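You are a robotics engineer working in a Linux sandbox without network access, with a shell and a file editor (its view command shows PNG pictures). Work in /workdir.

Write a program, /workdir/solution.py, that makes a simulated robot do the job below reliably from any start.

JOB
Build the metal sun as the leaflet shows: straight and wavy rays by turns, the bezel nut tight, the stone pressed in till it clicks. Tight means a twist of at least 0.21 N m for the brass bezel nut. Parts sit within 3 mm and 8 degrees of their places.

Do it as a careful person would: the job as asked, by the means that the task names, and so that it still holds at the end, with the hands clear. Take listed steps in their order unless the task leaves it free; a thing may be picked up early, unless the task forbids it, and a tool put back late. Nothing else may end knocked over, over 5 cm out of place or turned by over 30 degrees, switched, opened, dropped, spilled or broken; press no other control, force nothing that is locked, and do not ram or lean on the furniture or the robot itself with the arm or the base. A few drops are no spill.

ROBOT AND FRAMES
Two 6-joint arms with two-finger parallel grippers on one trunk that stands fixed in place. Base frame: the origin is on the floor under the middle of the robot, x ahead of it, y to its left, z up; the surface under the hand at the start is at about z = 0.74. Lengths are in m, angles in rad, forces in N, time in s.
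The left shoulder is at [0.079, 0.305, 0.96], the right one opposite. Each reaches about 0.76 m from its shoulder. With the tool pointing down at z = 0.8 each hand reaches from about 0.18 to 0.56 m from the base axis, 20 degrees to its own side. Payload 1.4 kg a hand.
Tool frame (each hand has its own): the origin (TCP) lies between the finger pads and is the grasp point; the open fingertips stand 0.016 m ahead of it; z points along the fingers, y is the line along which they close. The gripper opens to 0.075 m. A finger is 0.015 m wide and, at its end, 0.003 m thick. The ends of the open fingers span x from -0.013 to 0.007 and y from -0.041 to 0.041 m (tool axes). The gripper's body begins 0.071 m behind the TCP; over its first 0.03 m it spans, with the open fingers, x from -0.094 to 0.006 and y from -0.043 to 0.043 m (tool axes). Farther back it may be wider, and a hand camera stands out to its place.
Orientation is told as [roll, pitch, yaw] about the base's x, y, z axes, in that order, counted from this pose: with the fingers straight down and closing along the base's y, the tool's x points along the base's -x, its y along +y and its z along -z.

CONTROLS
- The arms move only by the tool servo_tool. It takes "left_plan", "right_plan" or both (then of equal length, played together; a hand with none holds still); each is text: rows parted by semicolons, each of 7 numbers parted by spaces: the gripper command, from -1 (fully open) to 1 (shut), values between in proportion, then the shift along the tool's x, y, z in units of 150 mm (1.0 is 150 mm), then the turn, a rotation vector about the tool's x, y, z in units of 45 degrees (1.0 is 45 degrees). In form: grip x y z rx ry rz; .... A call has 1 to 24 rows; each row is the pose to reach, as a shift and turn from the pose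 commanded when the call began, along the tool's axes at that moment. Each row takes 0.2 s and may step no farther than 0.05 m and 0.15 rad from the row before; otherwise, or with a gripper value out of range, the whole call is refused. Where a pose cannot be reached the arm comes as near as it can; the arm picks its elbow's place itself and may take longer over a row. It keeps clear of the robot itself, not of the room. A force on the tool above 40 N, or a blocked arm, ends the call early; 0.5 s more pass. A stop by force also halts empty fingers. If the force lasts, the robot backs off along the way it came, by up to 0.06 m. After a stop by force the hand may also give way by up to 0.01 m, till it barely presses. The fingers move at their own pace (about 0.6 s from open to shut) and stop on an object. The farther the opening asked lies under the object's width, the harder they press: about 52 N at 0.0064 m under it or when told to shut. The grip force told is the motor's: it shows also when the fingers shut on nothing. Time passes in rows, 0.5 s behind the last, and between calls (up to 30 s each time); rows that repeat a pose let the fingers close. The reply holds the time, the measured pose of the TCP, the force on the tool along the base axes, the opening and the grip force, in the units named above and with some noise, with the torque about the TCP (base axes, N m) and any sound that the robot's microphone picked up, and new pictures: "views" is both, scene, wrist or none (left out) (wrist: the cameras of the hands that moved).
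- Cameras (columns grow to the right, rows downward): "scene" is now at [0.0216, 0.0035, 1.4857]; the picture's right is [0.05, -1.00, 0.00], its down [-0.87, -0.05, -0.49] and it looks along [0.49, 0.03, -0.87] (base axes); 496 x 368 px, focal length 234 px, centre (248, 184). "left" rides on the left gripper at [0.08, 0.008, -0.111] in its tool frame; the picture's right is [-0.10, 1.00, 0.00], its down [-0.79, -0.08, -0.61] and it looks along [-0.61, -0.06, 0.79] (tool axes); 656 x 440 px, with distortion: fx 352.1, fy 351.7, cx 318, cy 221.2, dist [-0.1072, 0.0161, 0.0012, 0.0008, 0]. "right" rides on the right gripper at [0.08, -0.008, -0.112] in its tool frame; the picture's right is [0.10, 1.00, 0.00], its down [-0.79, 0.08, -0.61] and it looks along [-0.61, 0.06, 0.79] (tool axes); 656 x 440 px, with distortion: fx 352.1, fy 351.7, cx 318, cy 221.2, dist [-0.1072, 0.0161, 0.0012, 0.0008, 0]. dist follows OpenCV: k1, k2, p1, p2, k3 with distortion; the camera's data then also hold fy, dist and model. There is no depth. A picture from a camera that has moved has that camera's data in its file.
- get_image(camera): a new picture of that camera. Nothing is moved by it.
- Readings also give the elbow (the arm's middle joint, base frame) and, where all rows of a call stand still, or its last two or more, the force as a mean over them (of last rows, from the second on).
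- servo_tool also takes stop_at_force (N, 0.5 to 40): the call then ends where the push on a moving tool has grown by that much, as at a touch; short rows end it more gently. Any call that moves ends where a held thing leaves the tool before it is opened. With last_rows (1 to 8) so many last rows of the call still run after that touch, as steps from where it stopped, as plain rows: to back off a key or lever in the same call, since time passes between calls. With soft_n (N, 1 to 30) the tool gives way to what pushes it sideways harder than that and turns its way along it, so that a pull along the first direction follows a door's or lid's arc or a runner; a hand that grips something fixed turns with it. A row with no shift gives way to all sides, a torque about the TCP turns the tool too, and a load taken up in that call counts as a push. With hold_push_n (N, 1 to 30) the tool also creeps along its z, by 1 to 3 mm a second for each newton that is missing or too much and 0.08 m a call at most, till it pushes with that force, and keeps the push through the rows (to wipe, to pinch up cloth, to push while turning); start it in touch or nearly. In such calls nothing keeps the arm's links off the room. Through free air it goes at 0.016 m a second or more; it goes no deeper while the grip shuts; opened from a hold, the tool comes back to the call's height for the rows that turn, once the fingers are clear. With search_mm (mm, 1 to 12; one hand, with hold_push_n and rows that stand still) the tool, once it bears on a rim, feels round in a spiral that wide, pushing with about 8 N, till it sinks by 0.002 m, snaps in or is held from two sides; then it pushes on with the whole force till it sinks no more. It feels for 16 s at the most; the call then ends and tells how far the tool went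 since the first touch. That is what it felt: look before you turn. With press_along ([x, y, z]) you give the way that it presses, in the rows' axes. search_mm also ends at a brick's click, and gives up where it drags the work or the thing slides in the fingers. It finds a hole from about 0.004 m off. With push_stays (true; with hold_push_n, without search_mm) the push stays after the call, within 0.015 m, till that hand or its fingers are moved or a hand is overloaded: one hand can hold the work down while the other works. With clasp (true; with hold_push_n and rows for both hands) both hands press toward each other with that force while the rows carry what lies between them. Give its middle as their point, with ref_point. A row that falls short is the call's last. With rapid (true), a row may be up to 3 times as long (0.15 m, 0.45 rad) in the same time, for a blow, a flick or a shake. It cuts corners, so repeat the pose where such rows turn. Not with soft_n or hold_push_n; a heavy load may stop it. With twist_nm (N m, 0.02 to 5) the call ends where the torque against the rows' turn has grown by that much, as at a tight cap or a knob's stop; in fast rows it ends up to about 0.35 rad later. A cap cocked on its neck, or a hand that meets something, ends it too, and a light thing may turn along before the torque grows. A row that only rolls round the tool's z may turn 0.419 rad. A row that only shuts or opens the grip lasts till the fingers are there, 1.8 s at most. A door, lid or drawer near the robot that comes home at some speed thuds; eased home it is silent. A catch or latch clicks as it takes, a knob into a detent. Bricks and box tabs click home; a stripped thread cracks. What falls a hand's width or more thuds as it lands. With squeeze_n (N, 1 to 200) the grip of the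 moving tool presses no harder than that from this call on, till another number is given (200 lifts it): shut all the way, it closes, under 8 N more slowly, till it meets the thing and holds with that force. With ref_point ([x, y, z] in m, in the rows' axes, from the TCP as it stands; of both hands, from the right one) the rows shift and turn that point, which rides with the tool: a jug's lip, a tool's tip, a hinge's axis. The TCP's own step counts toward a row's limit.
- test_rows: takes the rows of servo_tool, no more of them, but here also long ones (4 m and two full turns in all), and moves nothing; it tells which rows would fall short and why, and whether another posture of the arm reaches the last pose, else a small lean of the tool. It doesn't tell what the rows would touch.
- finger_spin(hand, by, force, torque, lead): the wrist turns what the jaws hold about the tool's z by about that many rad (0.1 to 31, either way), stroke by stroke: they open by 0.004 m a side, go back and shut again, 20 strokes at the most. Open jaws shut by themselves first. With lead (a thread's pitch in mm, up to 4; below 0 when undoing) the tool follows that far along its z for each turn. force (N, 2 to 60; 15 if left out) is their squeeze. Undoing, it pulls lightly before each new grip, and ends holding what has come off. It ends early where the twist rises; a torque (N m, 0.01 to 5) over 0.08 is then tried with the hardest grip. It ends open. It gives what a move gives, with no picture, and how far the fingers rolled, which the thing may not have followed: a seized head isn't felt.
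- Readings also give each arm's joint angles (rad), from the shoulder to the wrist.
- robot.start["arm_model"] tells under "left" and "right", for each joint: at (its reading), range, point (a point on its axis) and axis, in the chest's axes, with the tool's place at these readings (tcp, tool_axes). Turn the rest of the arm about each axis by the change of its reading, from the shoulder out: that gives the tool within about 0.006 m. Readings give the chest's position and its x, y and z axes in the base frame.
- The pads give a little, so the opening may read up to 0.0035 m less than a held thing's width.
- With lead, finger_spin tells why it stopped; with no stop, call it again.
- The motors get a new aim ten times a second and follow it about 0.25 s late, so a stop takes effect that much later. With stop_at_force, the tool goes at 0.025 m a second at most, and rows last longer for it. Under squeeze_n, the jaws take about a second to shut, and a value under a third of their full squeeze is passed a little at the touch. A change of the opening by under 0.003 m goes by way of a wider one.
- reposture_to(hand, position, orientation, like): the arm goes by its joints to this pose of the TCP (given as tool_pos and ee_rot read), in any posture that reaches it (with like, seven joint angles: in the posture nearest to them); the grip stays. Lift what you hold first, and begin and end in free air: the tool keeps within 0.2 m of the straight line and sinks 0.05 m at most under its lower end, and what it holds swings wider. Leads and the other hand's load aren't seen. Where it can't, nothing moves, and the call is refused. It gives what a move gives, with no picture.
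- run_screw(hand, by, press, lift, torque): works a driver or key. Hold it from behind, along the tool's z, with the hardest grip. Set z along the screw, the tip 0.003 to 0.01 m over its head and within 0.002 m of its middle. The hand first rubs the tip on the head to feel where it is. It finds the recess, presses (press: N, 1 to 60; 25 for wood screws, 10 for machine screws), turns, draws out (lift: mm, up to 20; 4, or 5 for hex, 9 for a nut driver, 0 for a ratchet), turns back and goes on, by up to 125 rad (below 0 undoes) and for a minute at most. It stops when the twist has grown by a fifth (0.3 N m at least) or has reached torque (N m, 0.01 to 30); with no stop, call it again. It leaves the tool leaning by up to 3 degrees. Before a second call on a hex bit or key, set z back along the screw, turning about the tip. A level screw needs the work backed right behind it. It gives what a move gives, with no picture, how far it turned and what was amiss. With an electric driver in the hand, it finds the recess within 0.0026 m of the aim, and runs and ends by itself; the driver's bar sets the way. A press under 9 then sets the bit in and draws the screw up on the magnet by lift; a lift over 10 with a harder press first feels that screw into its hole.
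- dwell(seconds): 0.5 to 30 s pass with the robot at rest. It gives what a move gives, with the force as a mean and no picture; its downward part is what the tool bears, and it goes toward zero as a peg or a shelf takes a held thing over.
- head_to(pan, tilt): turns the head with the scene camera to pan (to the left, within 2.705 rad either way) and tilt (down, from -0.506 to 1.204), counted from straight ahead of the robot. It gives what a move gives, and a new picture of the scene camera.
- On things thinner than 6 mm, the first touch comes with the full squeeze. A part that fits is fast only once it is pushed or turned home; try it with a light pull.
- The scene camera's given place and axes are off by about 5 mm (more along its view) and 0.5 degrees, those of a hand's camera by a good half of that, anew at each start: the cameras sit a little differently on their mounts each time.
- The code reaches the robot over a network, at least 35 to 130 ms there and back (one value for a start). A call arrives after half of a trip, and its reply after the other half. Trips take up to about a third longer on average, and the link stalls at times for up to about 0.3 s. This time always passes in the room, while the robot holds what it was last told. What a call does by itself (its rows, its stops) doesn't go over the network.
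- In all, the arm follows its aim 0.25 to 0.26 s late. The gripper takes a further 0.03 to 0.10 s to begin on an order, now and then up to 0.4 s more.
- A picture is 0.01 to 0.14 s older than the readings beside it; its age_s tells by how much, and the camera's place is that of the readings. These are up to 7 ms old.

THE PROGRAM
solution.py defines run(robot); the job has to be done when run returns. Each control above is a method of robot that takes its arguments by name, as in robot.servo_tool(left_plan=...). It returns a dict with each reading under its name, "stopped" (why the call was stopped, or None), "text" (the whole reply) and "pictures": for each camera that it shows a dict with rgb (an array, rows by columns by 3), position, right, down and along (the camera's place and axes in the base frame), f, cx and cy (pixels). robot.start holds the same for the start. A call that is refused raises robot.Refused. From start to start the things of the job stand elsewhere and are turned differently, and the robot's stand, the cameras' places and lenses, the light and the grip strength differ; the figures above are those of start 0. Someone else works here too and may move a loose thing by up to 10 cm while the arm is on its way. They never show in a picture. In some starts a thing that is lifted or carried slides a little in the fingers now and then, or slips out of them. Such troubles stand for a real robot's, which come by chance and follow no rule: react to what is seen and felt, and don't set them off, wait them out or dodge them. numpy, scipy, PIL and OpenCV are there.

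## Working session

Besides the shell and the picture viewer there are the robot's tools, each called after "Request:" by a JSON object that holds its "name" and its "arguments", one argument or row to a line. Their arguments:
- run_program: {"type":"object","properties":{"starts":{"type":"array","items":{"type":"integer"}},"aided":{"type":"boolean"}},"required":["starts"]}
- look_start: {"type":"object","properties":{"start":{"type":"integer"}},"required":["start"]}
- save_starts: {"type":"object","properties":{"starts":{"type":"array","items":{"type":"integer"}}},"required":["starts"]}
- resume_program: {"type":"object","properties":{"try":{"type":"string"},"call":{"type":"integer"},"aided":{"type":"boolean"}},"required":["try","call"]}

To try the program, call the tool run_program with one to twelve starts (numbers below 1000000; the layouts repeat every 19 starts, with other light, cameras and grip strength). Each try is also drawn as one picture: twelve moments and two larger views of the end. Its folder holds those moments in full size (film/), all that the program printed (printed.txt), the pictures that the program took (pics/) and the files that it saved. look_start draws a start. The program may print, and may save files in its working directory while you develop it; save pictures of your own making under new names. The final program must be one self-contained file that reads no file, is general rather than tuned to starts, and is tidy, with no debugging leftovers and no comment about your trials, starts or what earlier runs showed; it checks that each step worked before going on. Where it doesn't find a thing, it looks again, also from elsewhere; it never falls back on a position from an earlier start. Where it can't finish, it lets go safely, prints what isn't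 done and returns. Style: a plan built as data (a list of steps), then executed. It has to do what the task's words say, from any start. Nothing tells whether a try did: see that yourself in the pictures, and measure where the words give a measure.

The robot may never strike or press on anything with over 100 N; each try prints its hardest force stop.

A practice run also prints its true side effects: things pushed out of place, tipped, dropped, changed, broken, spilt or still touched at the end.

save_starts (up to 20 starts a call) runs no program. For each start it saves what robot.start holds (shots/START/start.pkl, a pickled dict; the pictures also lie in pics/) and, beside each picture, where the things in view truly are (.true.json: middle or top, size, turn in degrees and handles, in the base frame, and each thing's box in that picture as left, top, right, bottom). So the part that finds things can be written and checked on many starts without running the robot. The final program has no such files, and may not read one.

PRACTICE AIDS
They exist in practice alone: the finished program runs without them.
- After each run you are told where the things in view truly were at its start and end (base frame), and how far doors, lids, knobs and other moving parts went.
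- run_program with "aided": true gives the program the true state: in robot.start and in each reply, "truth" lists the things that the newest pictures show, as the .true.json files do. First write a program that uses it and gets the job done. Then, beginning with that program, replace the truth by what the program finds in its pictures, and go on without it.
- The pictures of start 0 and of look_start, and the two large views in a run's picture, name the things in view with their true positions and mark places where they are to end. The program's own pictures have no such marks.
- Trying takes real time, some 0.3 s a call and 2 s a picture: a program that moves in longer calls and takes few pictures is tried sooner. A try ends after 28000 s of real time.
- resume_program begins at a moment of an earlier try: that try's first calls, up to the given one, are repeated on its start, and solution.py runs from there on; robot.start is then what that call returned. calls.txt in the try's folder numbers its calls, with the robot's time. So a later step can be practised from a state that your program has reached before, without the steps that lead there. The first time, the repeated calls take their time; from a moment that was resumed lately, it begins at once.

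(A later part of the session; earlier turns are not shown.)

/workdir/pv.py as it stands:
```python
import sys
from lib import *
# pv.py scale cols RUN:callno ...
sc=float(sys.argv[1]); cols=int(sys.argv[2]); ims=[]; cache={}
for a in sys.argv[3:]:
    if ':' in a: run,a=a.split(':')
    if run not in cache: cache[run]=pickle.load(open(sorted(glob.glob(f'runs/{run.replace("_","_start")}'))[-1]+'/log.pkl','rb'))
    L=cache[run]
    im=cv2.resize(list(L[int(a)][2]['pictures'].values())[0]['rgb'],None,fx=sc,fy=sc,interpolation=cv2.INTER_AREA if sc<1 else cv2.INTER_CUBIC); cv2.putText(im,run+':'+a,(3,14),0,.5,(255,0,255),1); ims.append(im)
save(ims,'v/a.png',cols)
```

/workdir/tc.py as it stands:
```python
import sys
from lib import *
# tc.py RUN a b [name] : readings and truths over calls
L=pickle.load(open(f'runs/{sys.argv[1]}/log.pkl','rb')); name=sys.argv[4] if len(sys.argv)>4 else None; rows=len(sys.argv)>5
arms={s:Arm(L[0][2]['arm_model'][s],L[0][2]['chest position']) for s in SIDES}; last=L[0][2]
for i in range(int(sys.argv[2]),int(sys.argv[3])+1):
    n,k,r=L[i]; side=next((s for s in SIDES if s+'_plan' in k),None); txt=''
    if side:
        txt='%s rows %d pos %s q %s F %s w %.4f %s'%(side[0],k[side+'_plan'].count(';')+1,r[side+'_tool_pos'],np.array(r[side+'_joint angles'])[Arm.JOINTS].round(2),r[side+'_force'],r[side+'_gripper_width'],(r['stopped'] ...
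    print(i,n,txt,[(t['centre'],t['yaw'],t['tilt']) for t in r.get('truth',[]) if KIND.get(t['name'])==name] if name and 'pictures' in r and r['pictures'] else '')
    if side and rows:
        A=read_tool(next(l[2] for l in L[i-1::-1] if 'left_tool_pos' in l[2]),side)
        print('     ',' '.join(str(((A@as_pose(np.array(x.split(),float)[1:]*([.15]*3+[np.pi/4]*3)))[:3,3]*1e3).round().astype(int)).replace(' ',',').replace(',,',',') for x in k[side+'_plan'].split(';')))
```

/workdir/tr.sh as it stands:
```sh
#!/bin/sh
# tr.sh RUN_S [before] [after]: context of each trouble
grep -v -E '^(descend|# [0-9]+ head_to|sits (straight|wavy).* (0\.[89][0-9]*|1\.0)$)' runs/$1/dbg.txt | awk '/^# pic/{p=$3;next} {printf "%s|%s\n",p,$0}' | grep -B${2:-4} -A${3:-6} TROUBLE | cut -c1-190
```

View /workdir/v/a.png

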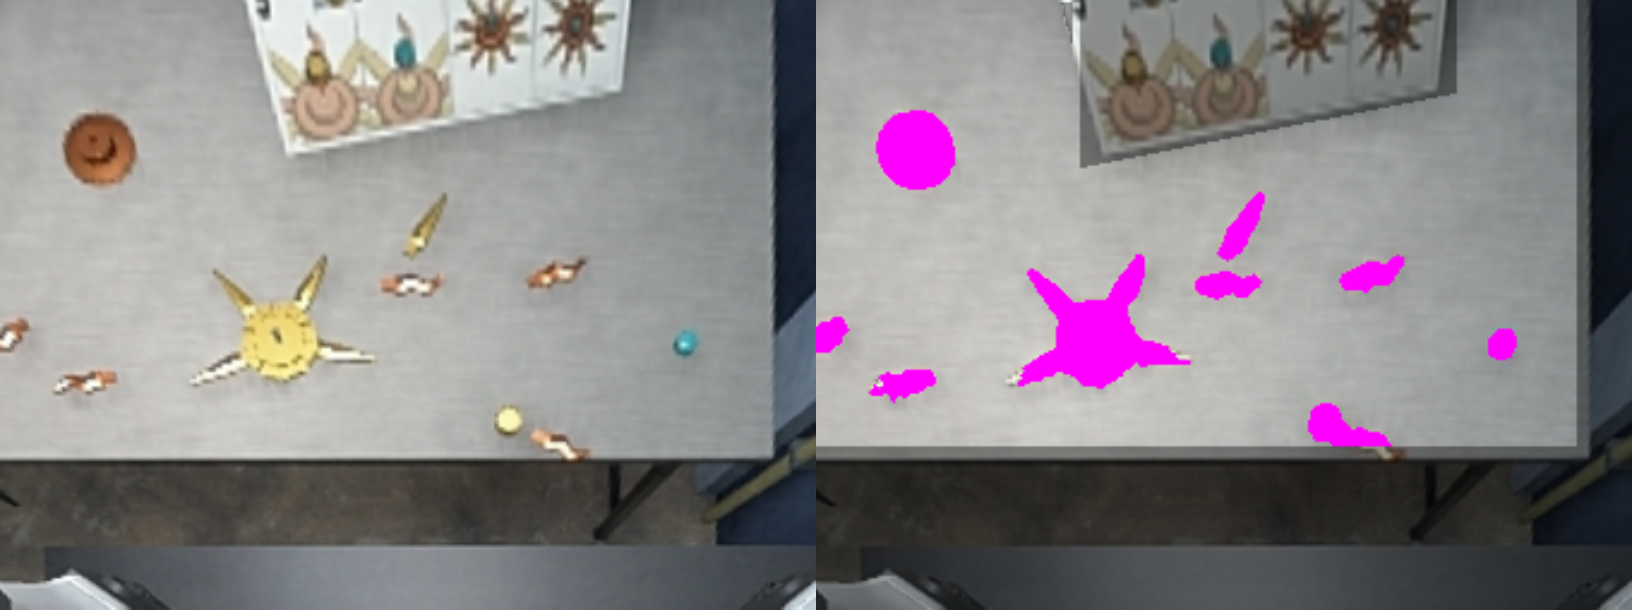

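```bash
cd /workdir && sh tr.sh 022_start14 22 8 | head -75; echo; sh tr.sh 022_start18 4 5
```

```text
30|measure l straight [401.9 433.8 740.3  -0.    0.1  17.9] 0.85
32|measure l straight [ 655.8  459.6  740.    -0.    -0.  -119.2] 1.0
34|measure l plate [526.3 583.4 740.2   0.1   0.2   0.1] 0.9
34|survey 14 [-11.8  -1.9] []
36|measure l straight [636.9  12.8 739.9  -0.    0.  105.6] 0.93
36|rake l straight [654.  29. 753.] [537.  46. 753.] 38.00000000000001
42|measure l straight [554.7  33.  740.3  -0.1   0.   21.4] 0.9
45|measure r wavy [ 657.3  -41.6  739.3    0.1    0.1 -107.7] 0.97
45|rake r wavy [668. -42. 752.] [559. -87. 752.] 45.0
51|measure r wavy [554.2 -78.  738.7   0.   -0.  -97.8] 0.96
54|measure l wavy [688.3 188.4 739.7  -0.    0.1  95.2] 0.91
54|rake l wavy [704. 195. 753.] [598. 247. 753.] 38.00000000000001
60|measure l wavy [588.4 233.  740.   -0.1  -0.   91.9] 0.95
60|site left [0.498 0.3  ]
62|measure l straight [533.  318.3 740.5  -0.   -0.   49.6] 0.96
62|take l straight 0 0.0 0.018 0.0174
71|measure l straight [424.1 517.1 741.6   0.   -0.   99. ] 0.8
73|measure l wavy [452.4 328.8 739.4  -0.   -0.  117.2] 0.94
73|take l wavy 0 0.0 0.02 0.0195
82|measure l wavy [488.1 500.3 740.8   0.1   0.  -41.7] 0.94
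85|measure l wavy [587.8 233.6 740.3  -0.    0.   91. ] 0.87
85|take l wavy 0 0.0 0.02 0.0192
93|TROUBLE the wavy ray isn't where it should be
93|===== set the hub where it can be worked on 93
93|survey 11 [-10.1  -2.1] ['hub', 'wavy']
99|astray? hub 1096 0.92 [548.  96. 741.] 0 | 1096 0.92 [548.  96. 741.] 0 | 1096 0.92 [548.  96. 741.] 0 | 1096 0.92 [548.  96. 741.] 0
99|astray? wavy 233 0.79 [486. 121. 742.] 24 | 64 0.38 [484. 118. 746.] 9 | 33 0.34 [493.  77. 745.] 176 | 28 0.32 [489.  74. 749.] 101
99|ADOPT hub [548.1  95.6 741.3  -0.4  -0.4 -88.5] 0  
99|astray? wavy 364 0.90 [485. 120. 744.] 24 | 83 0.50 [485. 119. 740.] 7 | 38 0.39 [486. 120. 750.] 75 | 19 0.28 [487.  73. 747.] 88
99|ADOPT wavy [485.1 120.3 744.   20.  -17.8 -76.1] 25 astray 
101|measure astray wavy [486.9 122.3 743.9  20.4 -18.  -76.1] 0.92
--
422|SUNK 0 0 9.9 5.9 [-0.4, 0.9, 4.3]
426|held wavy [-0.9 -0.1 -0.  -0.  -0.1 -0.9] 0.92 385 391
426|sun [ 0.5 -0.3 -0.1 -0.2 -0.1 -0.1] 0.96 3246
426|MISS [-0.2 -0.7 16.9  0.1 -0.3 -0.2]
430|held wavy [-0.9 -0.1  0.  -0.  -0.1 -0.9] 0.96 386 392
430|sun [-0.5  0.7 -0.4  0.1  0.1  0.1] 0.95 3323
430|MISS [ 0.9 -0.2 10.7 -0.2 -0.3 -0.2]
430|SUNK 0 0 10.7 6.5 [0.5, 0.2, 5.1]
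434|held wavy [-0.8 -0.1 -0.  -0.  -0.  -0.9] 0.93 384 392
434|sun [ 0.2  0.3  0.1 -0.  -0.  -0. ] 0.96 3235
434|MISS [-0.2 -1.  16.6  0.1 -0.2  0.1]
436|held wavy [-0.9 -0.1  0.  -0.1 -0.1 -0.8] 0.95 375 385
436|sun [-0.2 -0.2 -0.   0.1  0.   0. ] 0.95 3341
436|MISS [ 0.1  0.5 10.4 -0.1 -0.   0.1]
436|SUNK 0.5 0.9 10.4 4.7 [0.9, 0.3, 5.1]
440|held wavy [-0.8 -0.1 -0.  -0.  -0.  -0.9] 0.92 386 393
440|sun [ 0.2 -0.   0.1 -0.  -0.1 -0. ] 0.96 3159
440|MISS [ 0.2  1.  18.   0.3 -0.2  0.2]
442|held wavy [-0.8 -0.2 -0.1 -0.  -0.  -0.8] 0.94 372 376
442|sun [-0.7 -0.   0.1 -0.   0.1  0. ] 0.95 3356
442|MISS [ 0.5 -0.1  8.7  0.3 -0.1  0.1]
442|SUNK 0.5 -0.9 8.7 4.9 [0.9, 0.1, 4.9]
442|TROUBLE the wavy ray doesn't go into its place
442|===== put a wavy ray into pocket 10 444
442|put away wavy 0 [ 551.  140.  740.   -0.   -0. -120.]
451|measure l wavy [ 550.   141.1  740.6   -0.1   -0.  -120.1] 0.93
451|survey 5 [-8.6  0.4] []
457|measure l wavy [ 550.2  140.7  739.2   -0.1   -0.  -120.1] 0.88
457|take l wavy 12 0.0 0.02 0.0192
462|held wavy [-0.9  0.5 -0.2 -0.   0.  -2.5] 0.93 374 379
462|sun [ 1.2  2.8  0.4  0.1 -0.1  0.3] 0.95 3231
--
590|sits nut [ 0.  -0.   4.9  0.1  0.5  0. ] 0.78
598|sun [-0.3 -0.7 -0.3 -0.   0.1 -0. ] 0.9 3612
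598|sits nut [ 0.  -0.   4.4  0.3  0.7  0. ] 0.84
606|sun [-0.1  0.5 -0.  -0.   0.1  0. ] 0.86 3563
606|sits nut [ 0.  -0.   4.1  0.4  0.7  0. ] 0.77
614|sun [ 0.5  0.2 -0.  -0.  -0.2 -0. ] 0.88 3654
614|sits nut [ 0.  -0.   3.4  0.5  0.7  0. ] 0.8
622|sun [-0.8 -0.5 -0.3  0.   0.  -0.2] 0.89 3592
622|sits nut [ 0.  -0.   2.9  0.4  0.7  0. ] 0.83
631|sun [-0.1  0.4  0.3  0.1  0.2  0.1] 0.86 3569
631|sits nut [ 0.  -0.   2.5  0.5  1.   0. ] 0.8

69|measure r nut [ 305.9 -260.4  739.2   -0.1    0.  -108. ] 0.98
72|measure r hub [503.8 -19.5 740.1   0.2   0.2  28.6] 0.94
72|take r hub 0 0.0 0.0078 0.007
72|# 78 servo_tool stopped in row 14 (right hand): the held thing left the tool; the commanded pose is now the measured one {}
72|TROUBLE the hub has slipped out of the fingers
72|===== set the hub where it can be worked on 78
72|survey 13 [-3.7 -4.2] ['hub']
89|astray? hub 1420 0.97 [468. -65. 740.] 0 | 1420 0.97 [468. -65. 740.] 0 | 1419 0.97 [468. -65. 740.] 0 | 1419 0.97 [468. -65. 740.] 0
89|ADOPT hub [ 468.3  -65.   740.1   -0.3    0.2 -175.5] 0  
91|measure r wavy [ 368.2 -279.5  739.3   -0.1    0.1   69.3] 0.89
--
174|survey 12 [-3.8 -4.3] []
178|measure l straight [496.7 121.8 739.5  -0.    0.   93.8] 0.85
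178|take l straight 0 0.0 0.018 0.0175
178|# 184 servo_tool stopped in row 18 (left hand): the held thing left the tool; the commanded pose is now the measured one {}
178|TROUBLE the straight ray has slipped out of the fingers
178|===== put a straight ray into pocket 5 184
178|survey 12 [-2.9 -8.2] ['straight']
193|astray? straight 444 0.97 [454.  90. 741.] 0 | 443 0.97 [456.  89. 741.] 1 | 313 0.90 [457.  89. 749.] 178 | 312 0.90 [457.  89. 749.] 178
193|ADOPT straight [453.9  90.2 740.8  -0.7   0.6  15.8] 1  
195|measure l straight [456.6  89.7 740.   -0.    0.   16.2] 0.97
```

```bash
cd /workdir && ./py tc.py 022_start14 84 95 hub | cut -c1-200; grep -A30 -m1 "pocket 10" runs/022_start14/dbg.txt | cut -c1-120; ./py tc.py 022_start14 412 432 | cut -c1-170; ./py pv.py 0.8 3 022_14:85 93 95 422 430 442
```

```text
84 servo_tool l rows 4 pos [0.5896, 0.2475, 0.7852] q [0.01 1.27 0.6  1.26 1.55 1.64] F [3.8, 0.3, -0.4] w 0.0384  
85 get_image  [([0.548, 0.091, 0.754], -126.0, 0)]
86 servo_tool l rows 9 pos [0.5922, 0.2489, 0.759] q [0.01 1.31 0.62 1.19 1.56 1.63] F [-0.2, 0.5, 0.8] w 0.0384  
87 servo_tool l rows 3 pos [0.5919, 0.2491, 0.7576] q [0.01 1.31 0.61 1.2  1.56 1.63] F [3.9, 0.8, 4.2] w 0.0192  
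88 servo_tool l rows 4 pos [0.5893, 0.2489, 0.7677] q [0.01 1.31 0.59 1.24 1.56 1.63] F [-2.8, 0.6, -1.3] w 0.0192  
89 servo_tool l rows 23 pos [0.4988, 0.1035, 0.7674] q [ 0.46  1.22  0.77  1.15  1.55 -0.54] F [0.2, 0.9, -0.2] w 0.0192  
90 servo_tool l rows 5 pos [0.5003, 0.1022, 0.764] q [ 0.46  1.22  0.78  1.13  1.55 -0.54] F [2.2, 0.2, 6.4] w 0.0192  
91 servo_tool l rows 3 pos [0.4997, 0.1015, 0.7626] q [ 0.47  1.22  0.79  1.12  1.56 -0.55] F [-2.4, 1.2, 6.2] w 0.0301  
92 servo_tool l rows 5 pos [0.4973, 0.1029, 0.7881] q [ 0.47  1.19  0.73  1.22  1.56 -0.55] F [-0.3, -0.8, -2.2] w 0.0304  
93 get_image  [([0.549, 0.091, 0.754], -126.0, 0)]
94 servo_tool l rows 18 pos [0.1707, 0.4294, 0.9502] q [-0.87 -0.22  2.14  1.22  1.57  0.03] F [0.5, -0.3, -1.9] w 0.0304  
95 head_to  [([0.549, 0.091, 0.754], -126.0, 0)]
===== put a wavy ray into pocket 10 386
# 388 head_to None {}
survey 5 [-8.3  1.2] []
# pic 391
measure r wavy [547.3 -75.4 739.7   0.    0.  -93.9] 0.91
descend [ 0.9  0.7  1.4  0.3 -0.  -0. ] [ 0. -1.  8. -3.  1. -0.]
take r wavy 12 0.4 0.02 0.0189
# pic 399
measure r wavy [465.5  18.5 740.8   0.1   0.  -97.3] 0.91
# pic 404
measure l wavy [463.6  20.  740.   -0.1  -0.1 -97.1] 0.94
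descend [-1.5  1.7  0.1  0.   0.3  0. ] [ 0.  2. -6.  0.  1.  0.]
descend [-0.3  0.8  1.1 -0.1  0.2  0. ] [ 1.  2. -6. -1.  2.  1.]
take l wavy 12 0.0 0.02 0.0189
# pic 410
held wavy [-0.9 -0.1  0.  -0.  -0.1 -1. ] 0.93 374 382
sun [-0.5  0.2 -1.2 -0.3  0.3  0.5] 0.96 3334
MISS [-1.6  0.8 17.8  0.4 -0.3 -1.5]
descend [-0.8  0.2 -1.6 -0.   0.2  0.2] [ 0. -1. -0.  0.  0. -1.]
descend [-1.4  0.5 -1.2  0.   0.3 -0.2] [ 0. -1. -1.  0.  0.  0.]
descend [-1.9 -0.5 -3.1 -0.3  0.2 -0.1] [ 1. -1. -8.  4.  3.  1.]
descend [ 0.9  0.4  1.3  0.2 -0.2  0. ] [ 0. -0. -8.  5.  2.  1.]
descend [ 0.7 -0.7  0.8 -0.2 -0.2 -0.2] [ 0.  0. -8.  5.  3.  1.]
# pic 416
held wavy [-0.9 -0.1  0.  -0.  -0.1 -1. ] 0.94 375 384
sun [-0.4 -1.6 -0.4  0.1 -0.  -0.3] 0.96 3434
MISS [ 0.3  1.3 10.7 -0.2 -0.3  0.2]
descend [ 0.9  0.6  2.5  0.2 -0.1  0.3] [ 0.  0. -5.  2.  2.  1.]
descend [ 0.7 -0.4  0.4 -0.2 -0.2 -0. ] [ 1.  1. -5.  3.  2.  1.]
descend [-3.1  0.1 -1.6 -0.   0.6 -0.1] [ 1.  1. -7.  2.  3.  1.]
descend [-0.6  0.9 -2.  -0.1  0.1 -0. ] [ 1.  0. -8.  3.  3.  2.]
412 servo_tool l rows 9 pos [0.5555, 0.2698, 0.7665] q [ 0.06  1.05  1.08  0.8   1.5  -0.24] F [-1.0, 0.3, 0.0] w 0.0189  
413 servo_tool l rows 9 pos [0.5549, 0.2684, 0.7648] q [ 0.06  1.05  1.09  0.79  1.49 -0.24] F [1.5, -0.2, 0.8] w 0.0189  
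414 servo_tool l rows 9 pos [0.5577, 0.2692, 0.7694] q [ 0.06  1.05  1.08  0.8   1.5  -0.24] F [0.4, -0.5, 0.2] w 0.0189  
415 servo_tool l rows 9 pos [0.5572, 0.2683, 0.7684] q [ 0.06  1.05  1.08  0.8   1.49 -0.24] F [0.1, -0.2, -0.4] w 0.0189  
416 get_image  
417 servo_tool l rows 9 pos [0.5572, 0.2674, 0.7696] q [ 0.06  1.05  1.07  0.81  1.5  -0.24] F [0.8, 0.2, 0.8] w 0.0189  
418 servo_tool l rows 9 pos [0.5567, 0.2669, 0.7667] q [ 0.06  1.05  1.08  0.8   1.5  -0.24] F [0.1, 0.9, 0.1] w 0.0189  
419 servo_tool l rows 9 pos [0.5535, 0.2675, 0.7653] q [ 0.06  1.06  1.08  0.81  1.5  -0.24] F [-3.7, 0.3, 2.0] w 0.0189  
420 servo_tool l rows 9 pos [0.5558, 0.2678, 0.7649] q [ 0.06  1.06  1.08  0.8   1.5  -0.24] F [-3.1, 0.2, 1.3] w 0.0189  
421 servo_tool l rows 9 pos [0.5572, 0.2663, 0.7673] q [ 0.06  1.06  1.07  0.8   1.5  -0.24] F [-0.3, 0.3, 0.0] w 0.0189  
422 get_image  
423 servo_tool l rows 9 pos [0.5576, 0.2667, 0.7616] q [ 0.06  1.07  1.08  0.79  1.5  -0.24] F [-0.4, 0.9, 4.3] w 0.0189  
424 servo_tool l rows 3 pos [0.5543, 0.2671, 0.7658] q [ 0.06  1.06  1.06  0.82  1.5  -0.24] F [-1.4, -0.4, -2.1] w 0.0189  
425 servo_tool l rows 6 pos [0.5558, 0.2661, 0.7745] q [ 0.06  1.03  1.09  0.8   1.49 -0.24] F [-0.2, -0.1, 0.5] w 0.0189  
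426 get_image  
427 servo_tool l rows 9 pos [0.5544, 0.2669, 0.7661] q [ 0.06  1.05  1.09  0.8   1.49 -0.24] F [-1.0, 0.1, 0.0] w 0.0189  
428 servo_tool l rows 9 pos [0.5579, 0.2668, 0.7689] q [ 0.06  1.04  1.09  0.79  1.49 -0.24] F [0.1, 0.5, 0.3] w 0.0189  
429 servo_tool l rows 9 pos [0.557, 0.2664, 0.7685] q [ 0.06  1.05  1.08  0.8   1.49 -0.24] F [0.5, 0.2, -0.3] w 0.0189  
430 get_image  
431 servo_tool l rows 9 pos [0.5577, 0.2661, 0.7616] q [ 0.06  1.06  1.08  0.78  1.49 -0.24] F [0.5, 0.2, 5.1] w 0.0189  
432 servo_tool l rows 4 pos [0.5542, 0.2669, 0.7653] q [ 0.06  1.06  1.08  0.81  1.5  -0.24] F [-0.6, 0.3, -2.4] w 0.0189  
```

View /workdir/v/a.png

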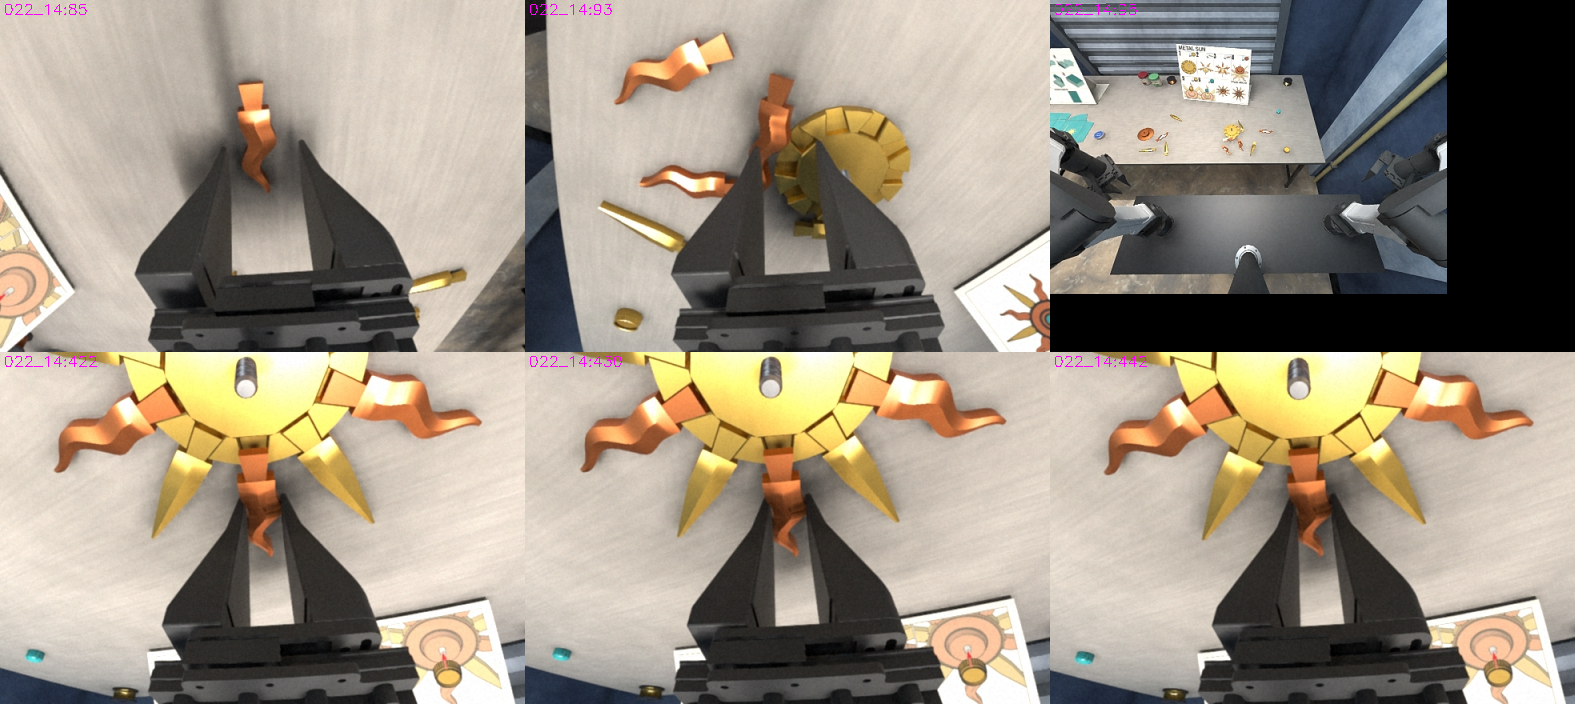

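```bash
cd /workdir && ls && wc -l src/*.py
```

```text
__pycache__
build.sh
dbg.py
devlib.py
e1.py
e2.py
e3.py
e4.py
e5.py
f1.py
f2.py
f3.py
f4.py
f5.py
f6.py
f7.py
f8.py
f9.py
fit0.py
hubfits.pkl
kin.py
lf.sh
lg.sh
lib.py
lint.py
mksnap.py
mont.py
obs006.pkl
pics
pv.py
py
replay.py
runs
shapefit.py
shots
solution.py
src
src_018
src_022
start0
straight_obs.pkl
sub.py
t1.py
t2.py
t3.py
t4.py
t4b.py
t5.py
ta.py
tb.py
tc.py
td.py
te.py
tf.py
tg.py
th.py
ti.py
tj.py
tk.py
tl.py
tm.py
tm2.py
tm3.py
tn.py
tr.sh
truth.py
truth_all.txt
v
vis0.py
wavy_obs.pkl
x1.py
x2.py
x3.py
x4.py
x5.py
x6.py
x7.py
x8.py
x9.py
xa.py
   182 src/a_geom.py
   203 src/b_shapes.py
   216 src/c_vision.py
    67 src/d_calib.py
   198 src/e_hand.py
   110 src/f_see.py
   109 src/g_table.py
   261 src/h_route.py
   550 src/i_work.py
    58 src/z_plan.py
  1954 total
```

```bash
cd /workdir && cat src/a_geom.py src/b_shapes.py
```

```text
"""Builds the metal sun: ten rays into the hub, face plate, bezel nut and centre stone.

The head camera finds the parts roughly; the hand cameras measure them by fitting edge models.
These fits also calibrate the arms as the work goes on. The hub is first set where one arm
reaches all round it, and parts that this arm can't take are handed on over the table.
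"""
import copy
import itertools
import re
from collections import Counter
from dataclasses import dataclass
from typing import Callable

import cv2
import numpy as np
from scipy import ndimage
from scipy.spatial import cKDTree
from scipy.spatial.transform import Rotation

MM = 1e-3
DEG = np.pi / 180
TABLE_Z = 0.74
SIDES = {"left": 1, "right": -1}
DOWN = np.diag([-1.0, 1.0, -1.0])


class Failure(Exception):
    """A step could not be done."""


# ---------------------------------------------------------------- poses (4 x 4 matrices)

def pose(xyz=(0, 0, 0), turn=(0, 0, 0)):
    """A pose from a position and a rotation vector or matrix."""
    m = np.eye(4)
    m[:3, :3] = turn if np.ndim(turn) == 2 else cv2.Rodrigues(np.array(turn, float))[0]
    m[:3, 3] = xyz
    return m


def shift(x=0.0, y=0.0, z=0.0):
    return pose((x, y, z))


def spin(angle):
    return pose(turn=(0, 0, angle))


def on_table(xy, yaw=0.0, height=0.0):
    return pose((xy[0], xy[1], TABLE_Z + height), (0, 0, yaw))


def many_on_table(x, y, yaw):
    """Poses on the table for arrays that broadcast together."""
    x, y, yaw = np.broadcast_arrays(x, y, yaw)
    m = np.tile(shift(z=TABLE_Z), x.shape + (1, 1))
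    m[..., 0, :] = np.stack([np.cos(yaw), -np.sin(yaw), 0 * x, x], -1)
    m[..., 1, :] = np.stack([np.sin(yaw), np.cos(yaw), 0 * x, y], -1)
    return m


def pointing(yaw=0.0, lean=0.0):
    """Tool axes with the fingers down, the camera looking along yaw, the tips leaning that way."""
    return spin(yaw) @ pose(turn=(0, -lean, 0)) @ pose(turn=DOWN)


def inv(m):
    return pose(-m[:3, :3].T @ m[:3, 3], m[:3, :3].T)


def carry(m, points):
    """Points moved by a pose, or by each of many poses."""
    if m.ndim == 2:
        return np.asarray(points) @ m[:3, :3].T + m[:3, 3]
    return np.asarray(points) @ np.swapaxes(m[..., :3, :3], -1, -2) + m[..., None, :3, 3]


def as_vector(m):
    return np.r_[m[:3, 3], Rotation.from_matrix(m[:3, :3]).as_rotvec()]


def as_pose(v):
    return pose(v[:3], v[3:])


def yaw_of(m):
    return np.arctan2(m[1, 0], m[0, 0])


def wrap(angle, period=2 * np.pi):
    return (angle + period / 2) % period - period / 2


def heading(angle):
    return np.array([np.cos(angle), np.sin(angle)])


def bearing(step):
    return np.arctan2(step[..., 1], step[..., 0])


def levelled(m):
    """The pose with its tilt taken out."""
    return pose(m[:3, 3], (0, 0, yaw_of(m)))


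def tilt_of(m):
    return np.arccos(np.clip(m[2, 2], -1, 1))


def norm(v):
    return np.linalg.norm(v, axis=-1)


# ---------------------------------------------------------------- arm kinematics

class Arm:
    """Forward and closed-form inverse kinematics from the robot's own arm model."""
    JOINTS = [0, 1, 3, 4, 5, 6]
    SQUARE = np.array([0, 0, np.pi / 2, 0, np.pi / 2, 0])
    SHELF = np.array([(-1, -0.42, 0.805), (0.15, 0.42, 0.85)])              # the trunk's shelf that bears the arms
    BULK = np.array([(0.08, 0, -0.126, 0.037), (-0.033, 0, -0.053, 0.088)])  # balls round the camera and the gripper

    def __init__(self, model, chest):
        self.at = np.array(model["at"])[self.JOINTS]
        self.limits = np.array(model["range"])[self.JOINTS]
        self.points = np.array(model["point"])[self.JOINTS] + chest
        self.axes = np.array(model["axis"])[self.JOINTS]
        self.axes /= norm(self.axes)[:, None]
        tool_axes = Rotation.from_matrix(np.transpose(model["tool_axes"])).as_matrix()
        self.tool = pose(np.add(model["tcp"], chest), tool_axes)
        self.tool, self.points, self.axes = self.chain(self.SQUARE)
        self.at = self.SQUARE
        self.base = self.points[0, :2]
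        self.wrist = carry(inv(self.tool), [*self.points[4, :2], self.points[5, 2]])

    def chain(self, q):
        """The tool's pose, and a point and the axis of each joint."""
        m, points, axes = np.eye(4), [], []
        for point, axis, angle in zip(self.points, self.axes, q - self.at):
            points.append(carry(m, point))
            axes.append(m[:3, :3] @ axis)
            turn = cv2.Rodrigues(axis * angle)[0]
            m = m @ pose(point - turn @ point, turn)
        return m @ self.tool, np.array(points), np.array(axes)

    def forward(self, q):
        return self.chain(q)[0]

    def inverse(self, tools, offset=0):
        """Joint angles for one or many tool poses, and the least room left to a limit (rad)."""
        tools = np.asarray(tools)
        shoulder, elbow, bend_point, swing_point = self.points[1:5, ::2]
        upper, fore = norm(elbow - shoulder), norm(bend_point - elbow)
        rise = np.arctan2(*(bend_point - elbow)[::-1])
        w = tools[..., :3, :3] @ self.wrist + tools[..., :3, 3]
        flat = w[..., :2] - self.base
        azimuth = np.arctan2(flat[..., 1], flat[..., 0])
        c, s = np.cos(azimuth)[..., None], np.sin(azimuth)[..., None]
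        out = c * tools[..., 0, :3] + s * tools[..., 1, :3]
        side = c * tools[..., 1, :3] - s * tools[..., 0, :3]
        swing = np.arcsin(np.clip(side[..., 2], -1, 1))
        pitch = np.arctan2(-tools[..., 2, 2], out[..., 2])
        roll = np.arctan2(side[..., 0], side[..., 1])
        link = swing_point[0] - bend_point[0]
        r = norm(flat) + self.base[0] - shoulder[0] - link * np.cos(pitch)
        z = w[..., 2] - shoulder[1] + link * np.sin(pitch)
        stretch = (r * r + z * z - upper ** 2 - fore ** 2) / (2 * upper * fore)
        bend = np.arccos(np.clip(stretch, -1, 0.995))
        lift = np.pi / 2 - np.arctan2(z, r) - np.arctan2(fore * np.sin(bend), upper + fore * np.cos(bend))
        q = np.stack([azimuth * self.axes[0, 2], lift, bend + rise, pitch - lift - bend - rise + np.pi / 2,
                      np.pi / 2 + swing * self.axes[4, 2], roll * self.axes[5, 0]], -1) - offset
        room = np.minimum(q - self.limits[:, 0], self.limits[:, 1] - q).min(-1)
        return q, np.min([room, 2.5 * (0.995 - stretch), 10 * self.body_gap(tools, azimuth, lift)], axis=0)

    def body_gap(self, tools, azimuth, lift):
        """How far the hand stays from the shelf and from its own upper arm."""
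        centres, radii = carry(tools, self.BULK[:, :3]), self.BULK[:, 3]
        upper = np.stack([np.cos(azimuth) * np.sin(lift), np.sin(azimuth) * np.sin(lift), np.cos(lift)], -1)
        off, upper = centres - self.points[1], upper[..., None, :]
        off = off - upper * np.maximum((off * upper).sum(-1, keepdims=True), 0)
        return (np.minimum(norm(centres - np.clip(centres, *self.SHELF)), norm(off) - 0.033) - radii).min(-1)


# ---------------------------------------------------------------- models of the parts (faces in mm)

class Shape:
    """A mesh, with sample points along its edges."""

    def __init__(self, faces, gap=1.2 * MM):
        corners = np.concatenate([np.array(f, float) for f in faces])
        _, first, index = np.unique(corners.round(4) + 0.0, axis=0, return_index=True, return_inverse=True)
        self.corners = v = corners[first] * MM
        triangles, normals = [], {}
        for ids in np.split(index.ravel(), np.cumsum([len(f) for f in faces])[:-1]):
            ids = list(dict.fromkeys(ids))
            normal = np.cross(v[ids], np.roll(v[ids], -1, 0)).sum(0)
            if len(ids) < 3 or norm(normal) < 1e-10:
                continue
            triangles += [(ids[0], a, b) for a, b in zip(ids[1:], ids[2:])]
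            for a, b in zip(ids, ids[1:] + ids[:1]):
                normals.setdefault((min(a, b), max(a, b)), []).append(normal / norm(normal))
        samples = []
        for (a, b), pair in normals.items():
            if len(pair) == 2 and pair[0] @ pair[1] < 0.9999:
                along = v[b] - v[a]
                count = max(1, round(norm(along) / gap))
                samples += [(v[a] + along * (i + 0.5) / count, along / norm(along), *pair) for i in range(count)]
        self.points, self.tangents, self.left, self.right = np.array(samples).transpose(1, 0, 2)
        self.crease = (self.left * self.right).sum(1) < 0.85
        self.triangles = v[np.array(triangles)]

    @staticmethod
    def joined(members):
        """One shape out of (shape, pose) pairs."""
        whole = copy.copy(members[0][0])
        for name in "corners", "points", "triangles":
            setattr(whole, name, np.concatenate([carry(m, getattr(shape, name)) for shape, m in members]))
        for name in "tangents", "left", "right":
            setattr(whole, name, np.concatenate([getattr(shape, name) @ m[:3, :3].T for shape, m in members]))
        whole.crease = np.concatenate([shape.crease for shape, _ in members])
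        return whole

    def hides(self, eye, points):
        """Which of the points lie behind the mesh as seen from the eye."""
        a, b, c = (self.triangles - eye).transpose(1, 0, 2)
        volume = np.einsum("ij,ij->i", a, np.cross(b, c))
        front = volume < -1e-14
        a, b, c, volume = a[front], b[front], c[front], volume[front, None]
        sides = np.float32([np.cross(p, q) / volume for p, q in ((b, c), (c, a), (a, b))])
        hidden = np.zeros(len(points), bool)
        for i in range(0, len(points), 64):
            u, v, w = sides @ np.float32(points[i:i + 64] - eye).T
            hidden[i:i + 64] = ((np.minimum(np.minimum(u, v), w) > 0) & (u + v + w > 1.002)).any(0)
        return hidden

    def edges_seen(self, eye):
        """Indices of the samples on outlines and creases that show from the eye."""
        left, right = (((eye - self.points) * n).sum(1) > 0 for n in (self.left, self.right))
        k = np.flatnonzero((left != right) | (self.crease & left))
        return k[~self.hides(eye, self.points[k])]


def loft(rings):
    sides = [[a[i - 1], a[i], b[i], b[i - 1]] for a, b in zip(rings, rings[1:]) for i in range(len(a))]
    return sides + [list(rings[0])[::-1], list(rings[-1])]


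def turned(profile, count=40):
    t = np.arange(count) * 2 * np.pi / count
    return loft([np.c_[r * np.cos(t), r * np.sin(t), np.full(count, z)] for r, z in profile])


def hub_faces(radius=46, top=7.7, floor=2, inner=30.9, wide=6.95, narrow=5.0, chamfer=0.8, stud=3.9, tip=28.7):
    def point(k, y, z, x=None):
        return carry(spin(k * np.pi / 5), [x or np.sqrt(radius ** 2 - y ** 2), y, z])

    faces, middle = [], []
    for k in range(10):
        rings = [[point(k, -narrow - e, z), point(k, -wide - e, z, inner - e),
                  point(k, wide + e, z, inner - e), point(k, narrow + e, z)]
                 for e, z in ((0, floor), (0, top - chamfer), (chamfer, top))]
        faces += [[a[i], a[i + 1], b[i + 1], b[i]] for a, b in zip(rings, rings[1:]) for i in range(3)]
        faces.append([point(k, 0, floor)] + rings[0][::-1])
        faces.append([point(k + 0.5, 0, top), point(k + 1, -narrow - chamfer, top),
                      point(k + 1, -wide - chamfer, top, inner - chamfer), *rings[2][2:]])
        middle += rings[2][1:3]
        for s, j in ((1, k), (-1, k + 1)):
            y = s * narrow
            faces.append([point(k + 0.5, 0, 0), point(k + 0.5, 0, top), point(j, y + s * chamfer, top),
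                          point(j, y, top - chamfer), point(j, y, floor), point(j, y, 0)][::s])
            faces.append([point(j, y, 0), point(j, y, floor), point(j, 0, floor), point(j, 0, 0)][::s])
            faces.append([(0, 0, 0), point(j, 0, 0), point(j, y, 0), point(k + 0.5, 0, 0)][::-s])
    return faces + [middle] + turned([(stud, top), (stud, tip - 1), (stud - 1, tip)], 16)


def ray_faces(spine):
    """A ray along x; the origin lies under its shoulder, and its dovetail tab behind that."""
    length, rings = spine[-1][0], []
    for x, y in spine:
        half = np.interp(x, [22, length], [9, 1.28])
        ridge = np.interp(x, [3, 8, 22, length], [7.5, 10.5, 10.5, 8.3])
        rings.append([(x, y + half, 0), (x, y + half, 7.5), (x, y, ridge), (x, y - half, 7.5), (x, y - half, 0)])
    tab = [[(x, y, 2.4), (x, y, 7.6), (x, -y, 7.6), (x, -y, 2.4)] for x, y in ((-15.25, 6.6), (0, 4.7))]
    return loft(tab)[:-1] + loft(rings)


def finger_faces():
    """The finger on the +y side with the jaws shut, in the tool frame."""
    sections = (16, 6, -5.4, 0, 3.1), (-9.7, 5.5, -30.8, 1.4, 8.1), (-58, 3, -65.7, 2.3, 31.2)
    return loft([[(front, y0, z), (back, y0, z), (back, y1, z), (front, y1, z)]
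                 for z, front, back, y0, y1 in sections])


def jaws(opening):
    finger = [np.array(f) + [0, opening / 2 / MM, 0] for f in finger_faces()]
    return Shape(finger + [(f * [1, -1, 1])[::-1] for f in finger])


WAVE = [(0, 0), (3, 0), (8, 0), (12, 0.68), (16, 2.27), (19, 3.29), (22, 3.53), (25, 2.51), (29, -0.3),
        (33, -2.96), (36, -4.28), (39, -4.78), (42, -4.32), (46, -2.36), (51, 1.18), (55, 3.56), (58, 4.55),
        (61.6, 4.45)]
SHAPES = {
    "hub": Shape(hub_faces()),
    "straight": Shape(ray_faces([(0, 0), (3, 0), (8, 0), (22, 0), (71.7, 0)])),
    "wavy": Shape(ray_faces(WAVE)),
    "plate": Shape(turned([(45, 0), (45, 1.5), (21.1, 4), (21.1, 13), (4.2, 13), (4.2, 0)], 48)[:-1]),
    "nut": Shape(turned([(15.8, 0), (15.8, 10.5), (14.7, 10.5), (14.7, 15.4), (13.1, 15.0), (13.1, 12.1)])),
    "stone": Shape(turned([(13, 0), (12.7, 10.3), (10, 12.4), (6, 14.2), (0.5, 15)])),
}
RAYS = ("straight", "wavy")
NAMES = {"hub": "hub", "straight": "straight ray", "wavy": "wavy ray", "plate": "face plate", "nut": "bezel nut",
         "stone": "stone"}
WIDTHS = {"hub": 7.8 * MM, "straight": 18 * MM, "wavy": 20 * MM, "plate": 42.2 * MM, "nut": 31.6 * MM, "stone": 26 * MM}
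WEIGHTS = {"hub": 3.0, "plate": 3.5, "straight": 0.8, "wavy": 0.8, "nut": 0.7, "stone": 0.3}    # N
DISCS = {kind: np.array(discs) * MM for kind, discs in {    # what a part covers: x, y, height, radius
    "hub": [(0, 0, 8, 46), (0, 0, 29, 4)], "plate": [(0, 0, 4, 45), (0, 0, 13, 21)],
    "nut": [(0, 0, 16, 16)], "stone": [(0, 0, 15, 13)],
    "straight": [(-9, 0, 8, 8), (5, 0, 10, 10), (19, 0, 10, 10), (33, 0, 10, 8), (46, 0, 10, 7), (57, 0, 9, 6),
                 (67, 0, 9, 5)],
    "wavy": [(-9, 0, 8, 8), (5, 0, 10, 10), (19, 3, 10, 10), (33, -3, 10, 8), (45, -3, 10, 7), (56, 3, 9, 6)]}.items()}


# ---------------------------------------------------------------- the parts and their places in the sun

SUN_RADIUS = 0.12
PLACES = {"plate": shift(z=7.7 * MM), "nut": shift(z=20.7 * MM), "stone": shift(z=33 * MM)}
THREAD, PITCH = 7 * MM, 1.25 * MM    # how far the nut runs down the stud, in all and in one turn


@dataclass(eq=False)
class Part:
    kind: str
    pose: np.ndarray = None     # in the base frame; None while it isn't known
    place: np.ndarray = None    # in the hub's frame, once it's built in
    fittings: tuple = ()        # the parts that are to be built into this one
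    astray: bool = False        # it lies askew, upside down or on other parts
    last: np.ndarray = None     # where it was when it went missing
    fumbles: tuple = ()         # the grasps that have failed on it

    @property
    def built(self):
        return [p for p in self.fittings if p.place is not None]

    def shape_without(self, part):
        """Its shape with what is built into it, save for one part."""
        members = [(p.shape, p.place) for p in self.built if p is not part]
        return Shape.joined([(SHAPES[self.kind], np.eye(4))] + members)

    @property
    def shape(self):
        return self.shape_without(None) if self.built else SHAPES[self.kind]

    @property
    def xy(self):
        """The middle of the part."""
        return carry(self.pose, [0.025 * (self.kind in RAYS), 0, 0])[:2]

    @property
    def discs(self):
        """What it covers: rows of x, y, top and radius."""
        discs = DISCS[self.kind]
        top, foot = (carry(self.pose, discs[:, :3] * [1, 1, z]) for z in (1, 0))
        rise = discs[:, 3] * np.sin(tilt_of(self.pose))
        return np.c_[(top + foot)[:, :2] / 2, np.maximum(top, foot)[:, 2] + rise, discs[:, 3]]


def seat(pocket):
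    """The pose of a ray in a pocket, in the hub's frame."""
    return spin(pocket * np.pi / 5) @ shift(47.3 * MM)


def pocket_of(place):
    return round(yaw_of(place) * 5 / np.pi) % 10


def proper_place(kind, place):
    return seat(pocket_of(place)) if kind in RAYS else PLACES[kind]


def sits_well(kind, place):
    """Whether a pose in the hub's frame is a place for this kind of part; the nut may be anywhere on its thread."""
    miss = inv(proper_place(kind, place)) @ place
    turn = norm(as_vector(miss)[3:]) if kind in RAYS else tilt_of(miss)
    return norm(miss[:2, 3]) < 2.6 * MM and miss[2, 3] < 2.2 * MM + THREAD * (kind == "nut") and turn < 6 * DEG
```

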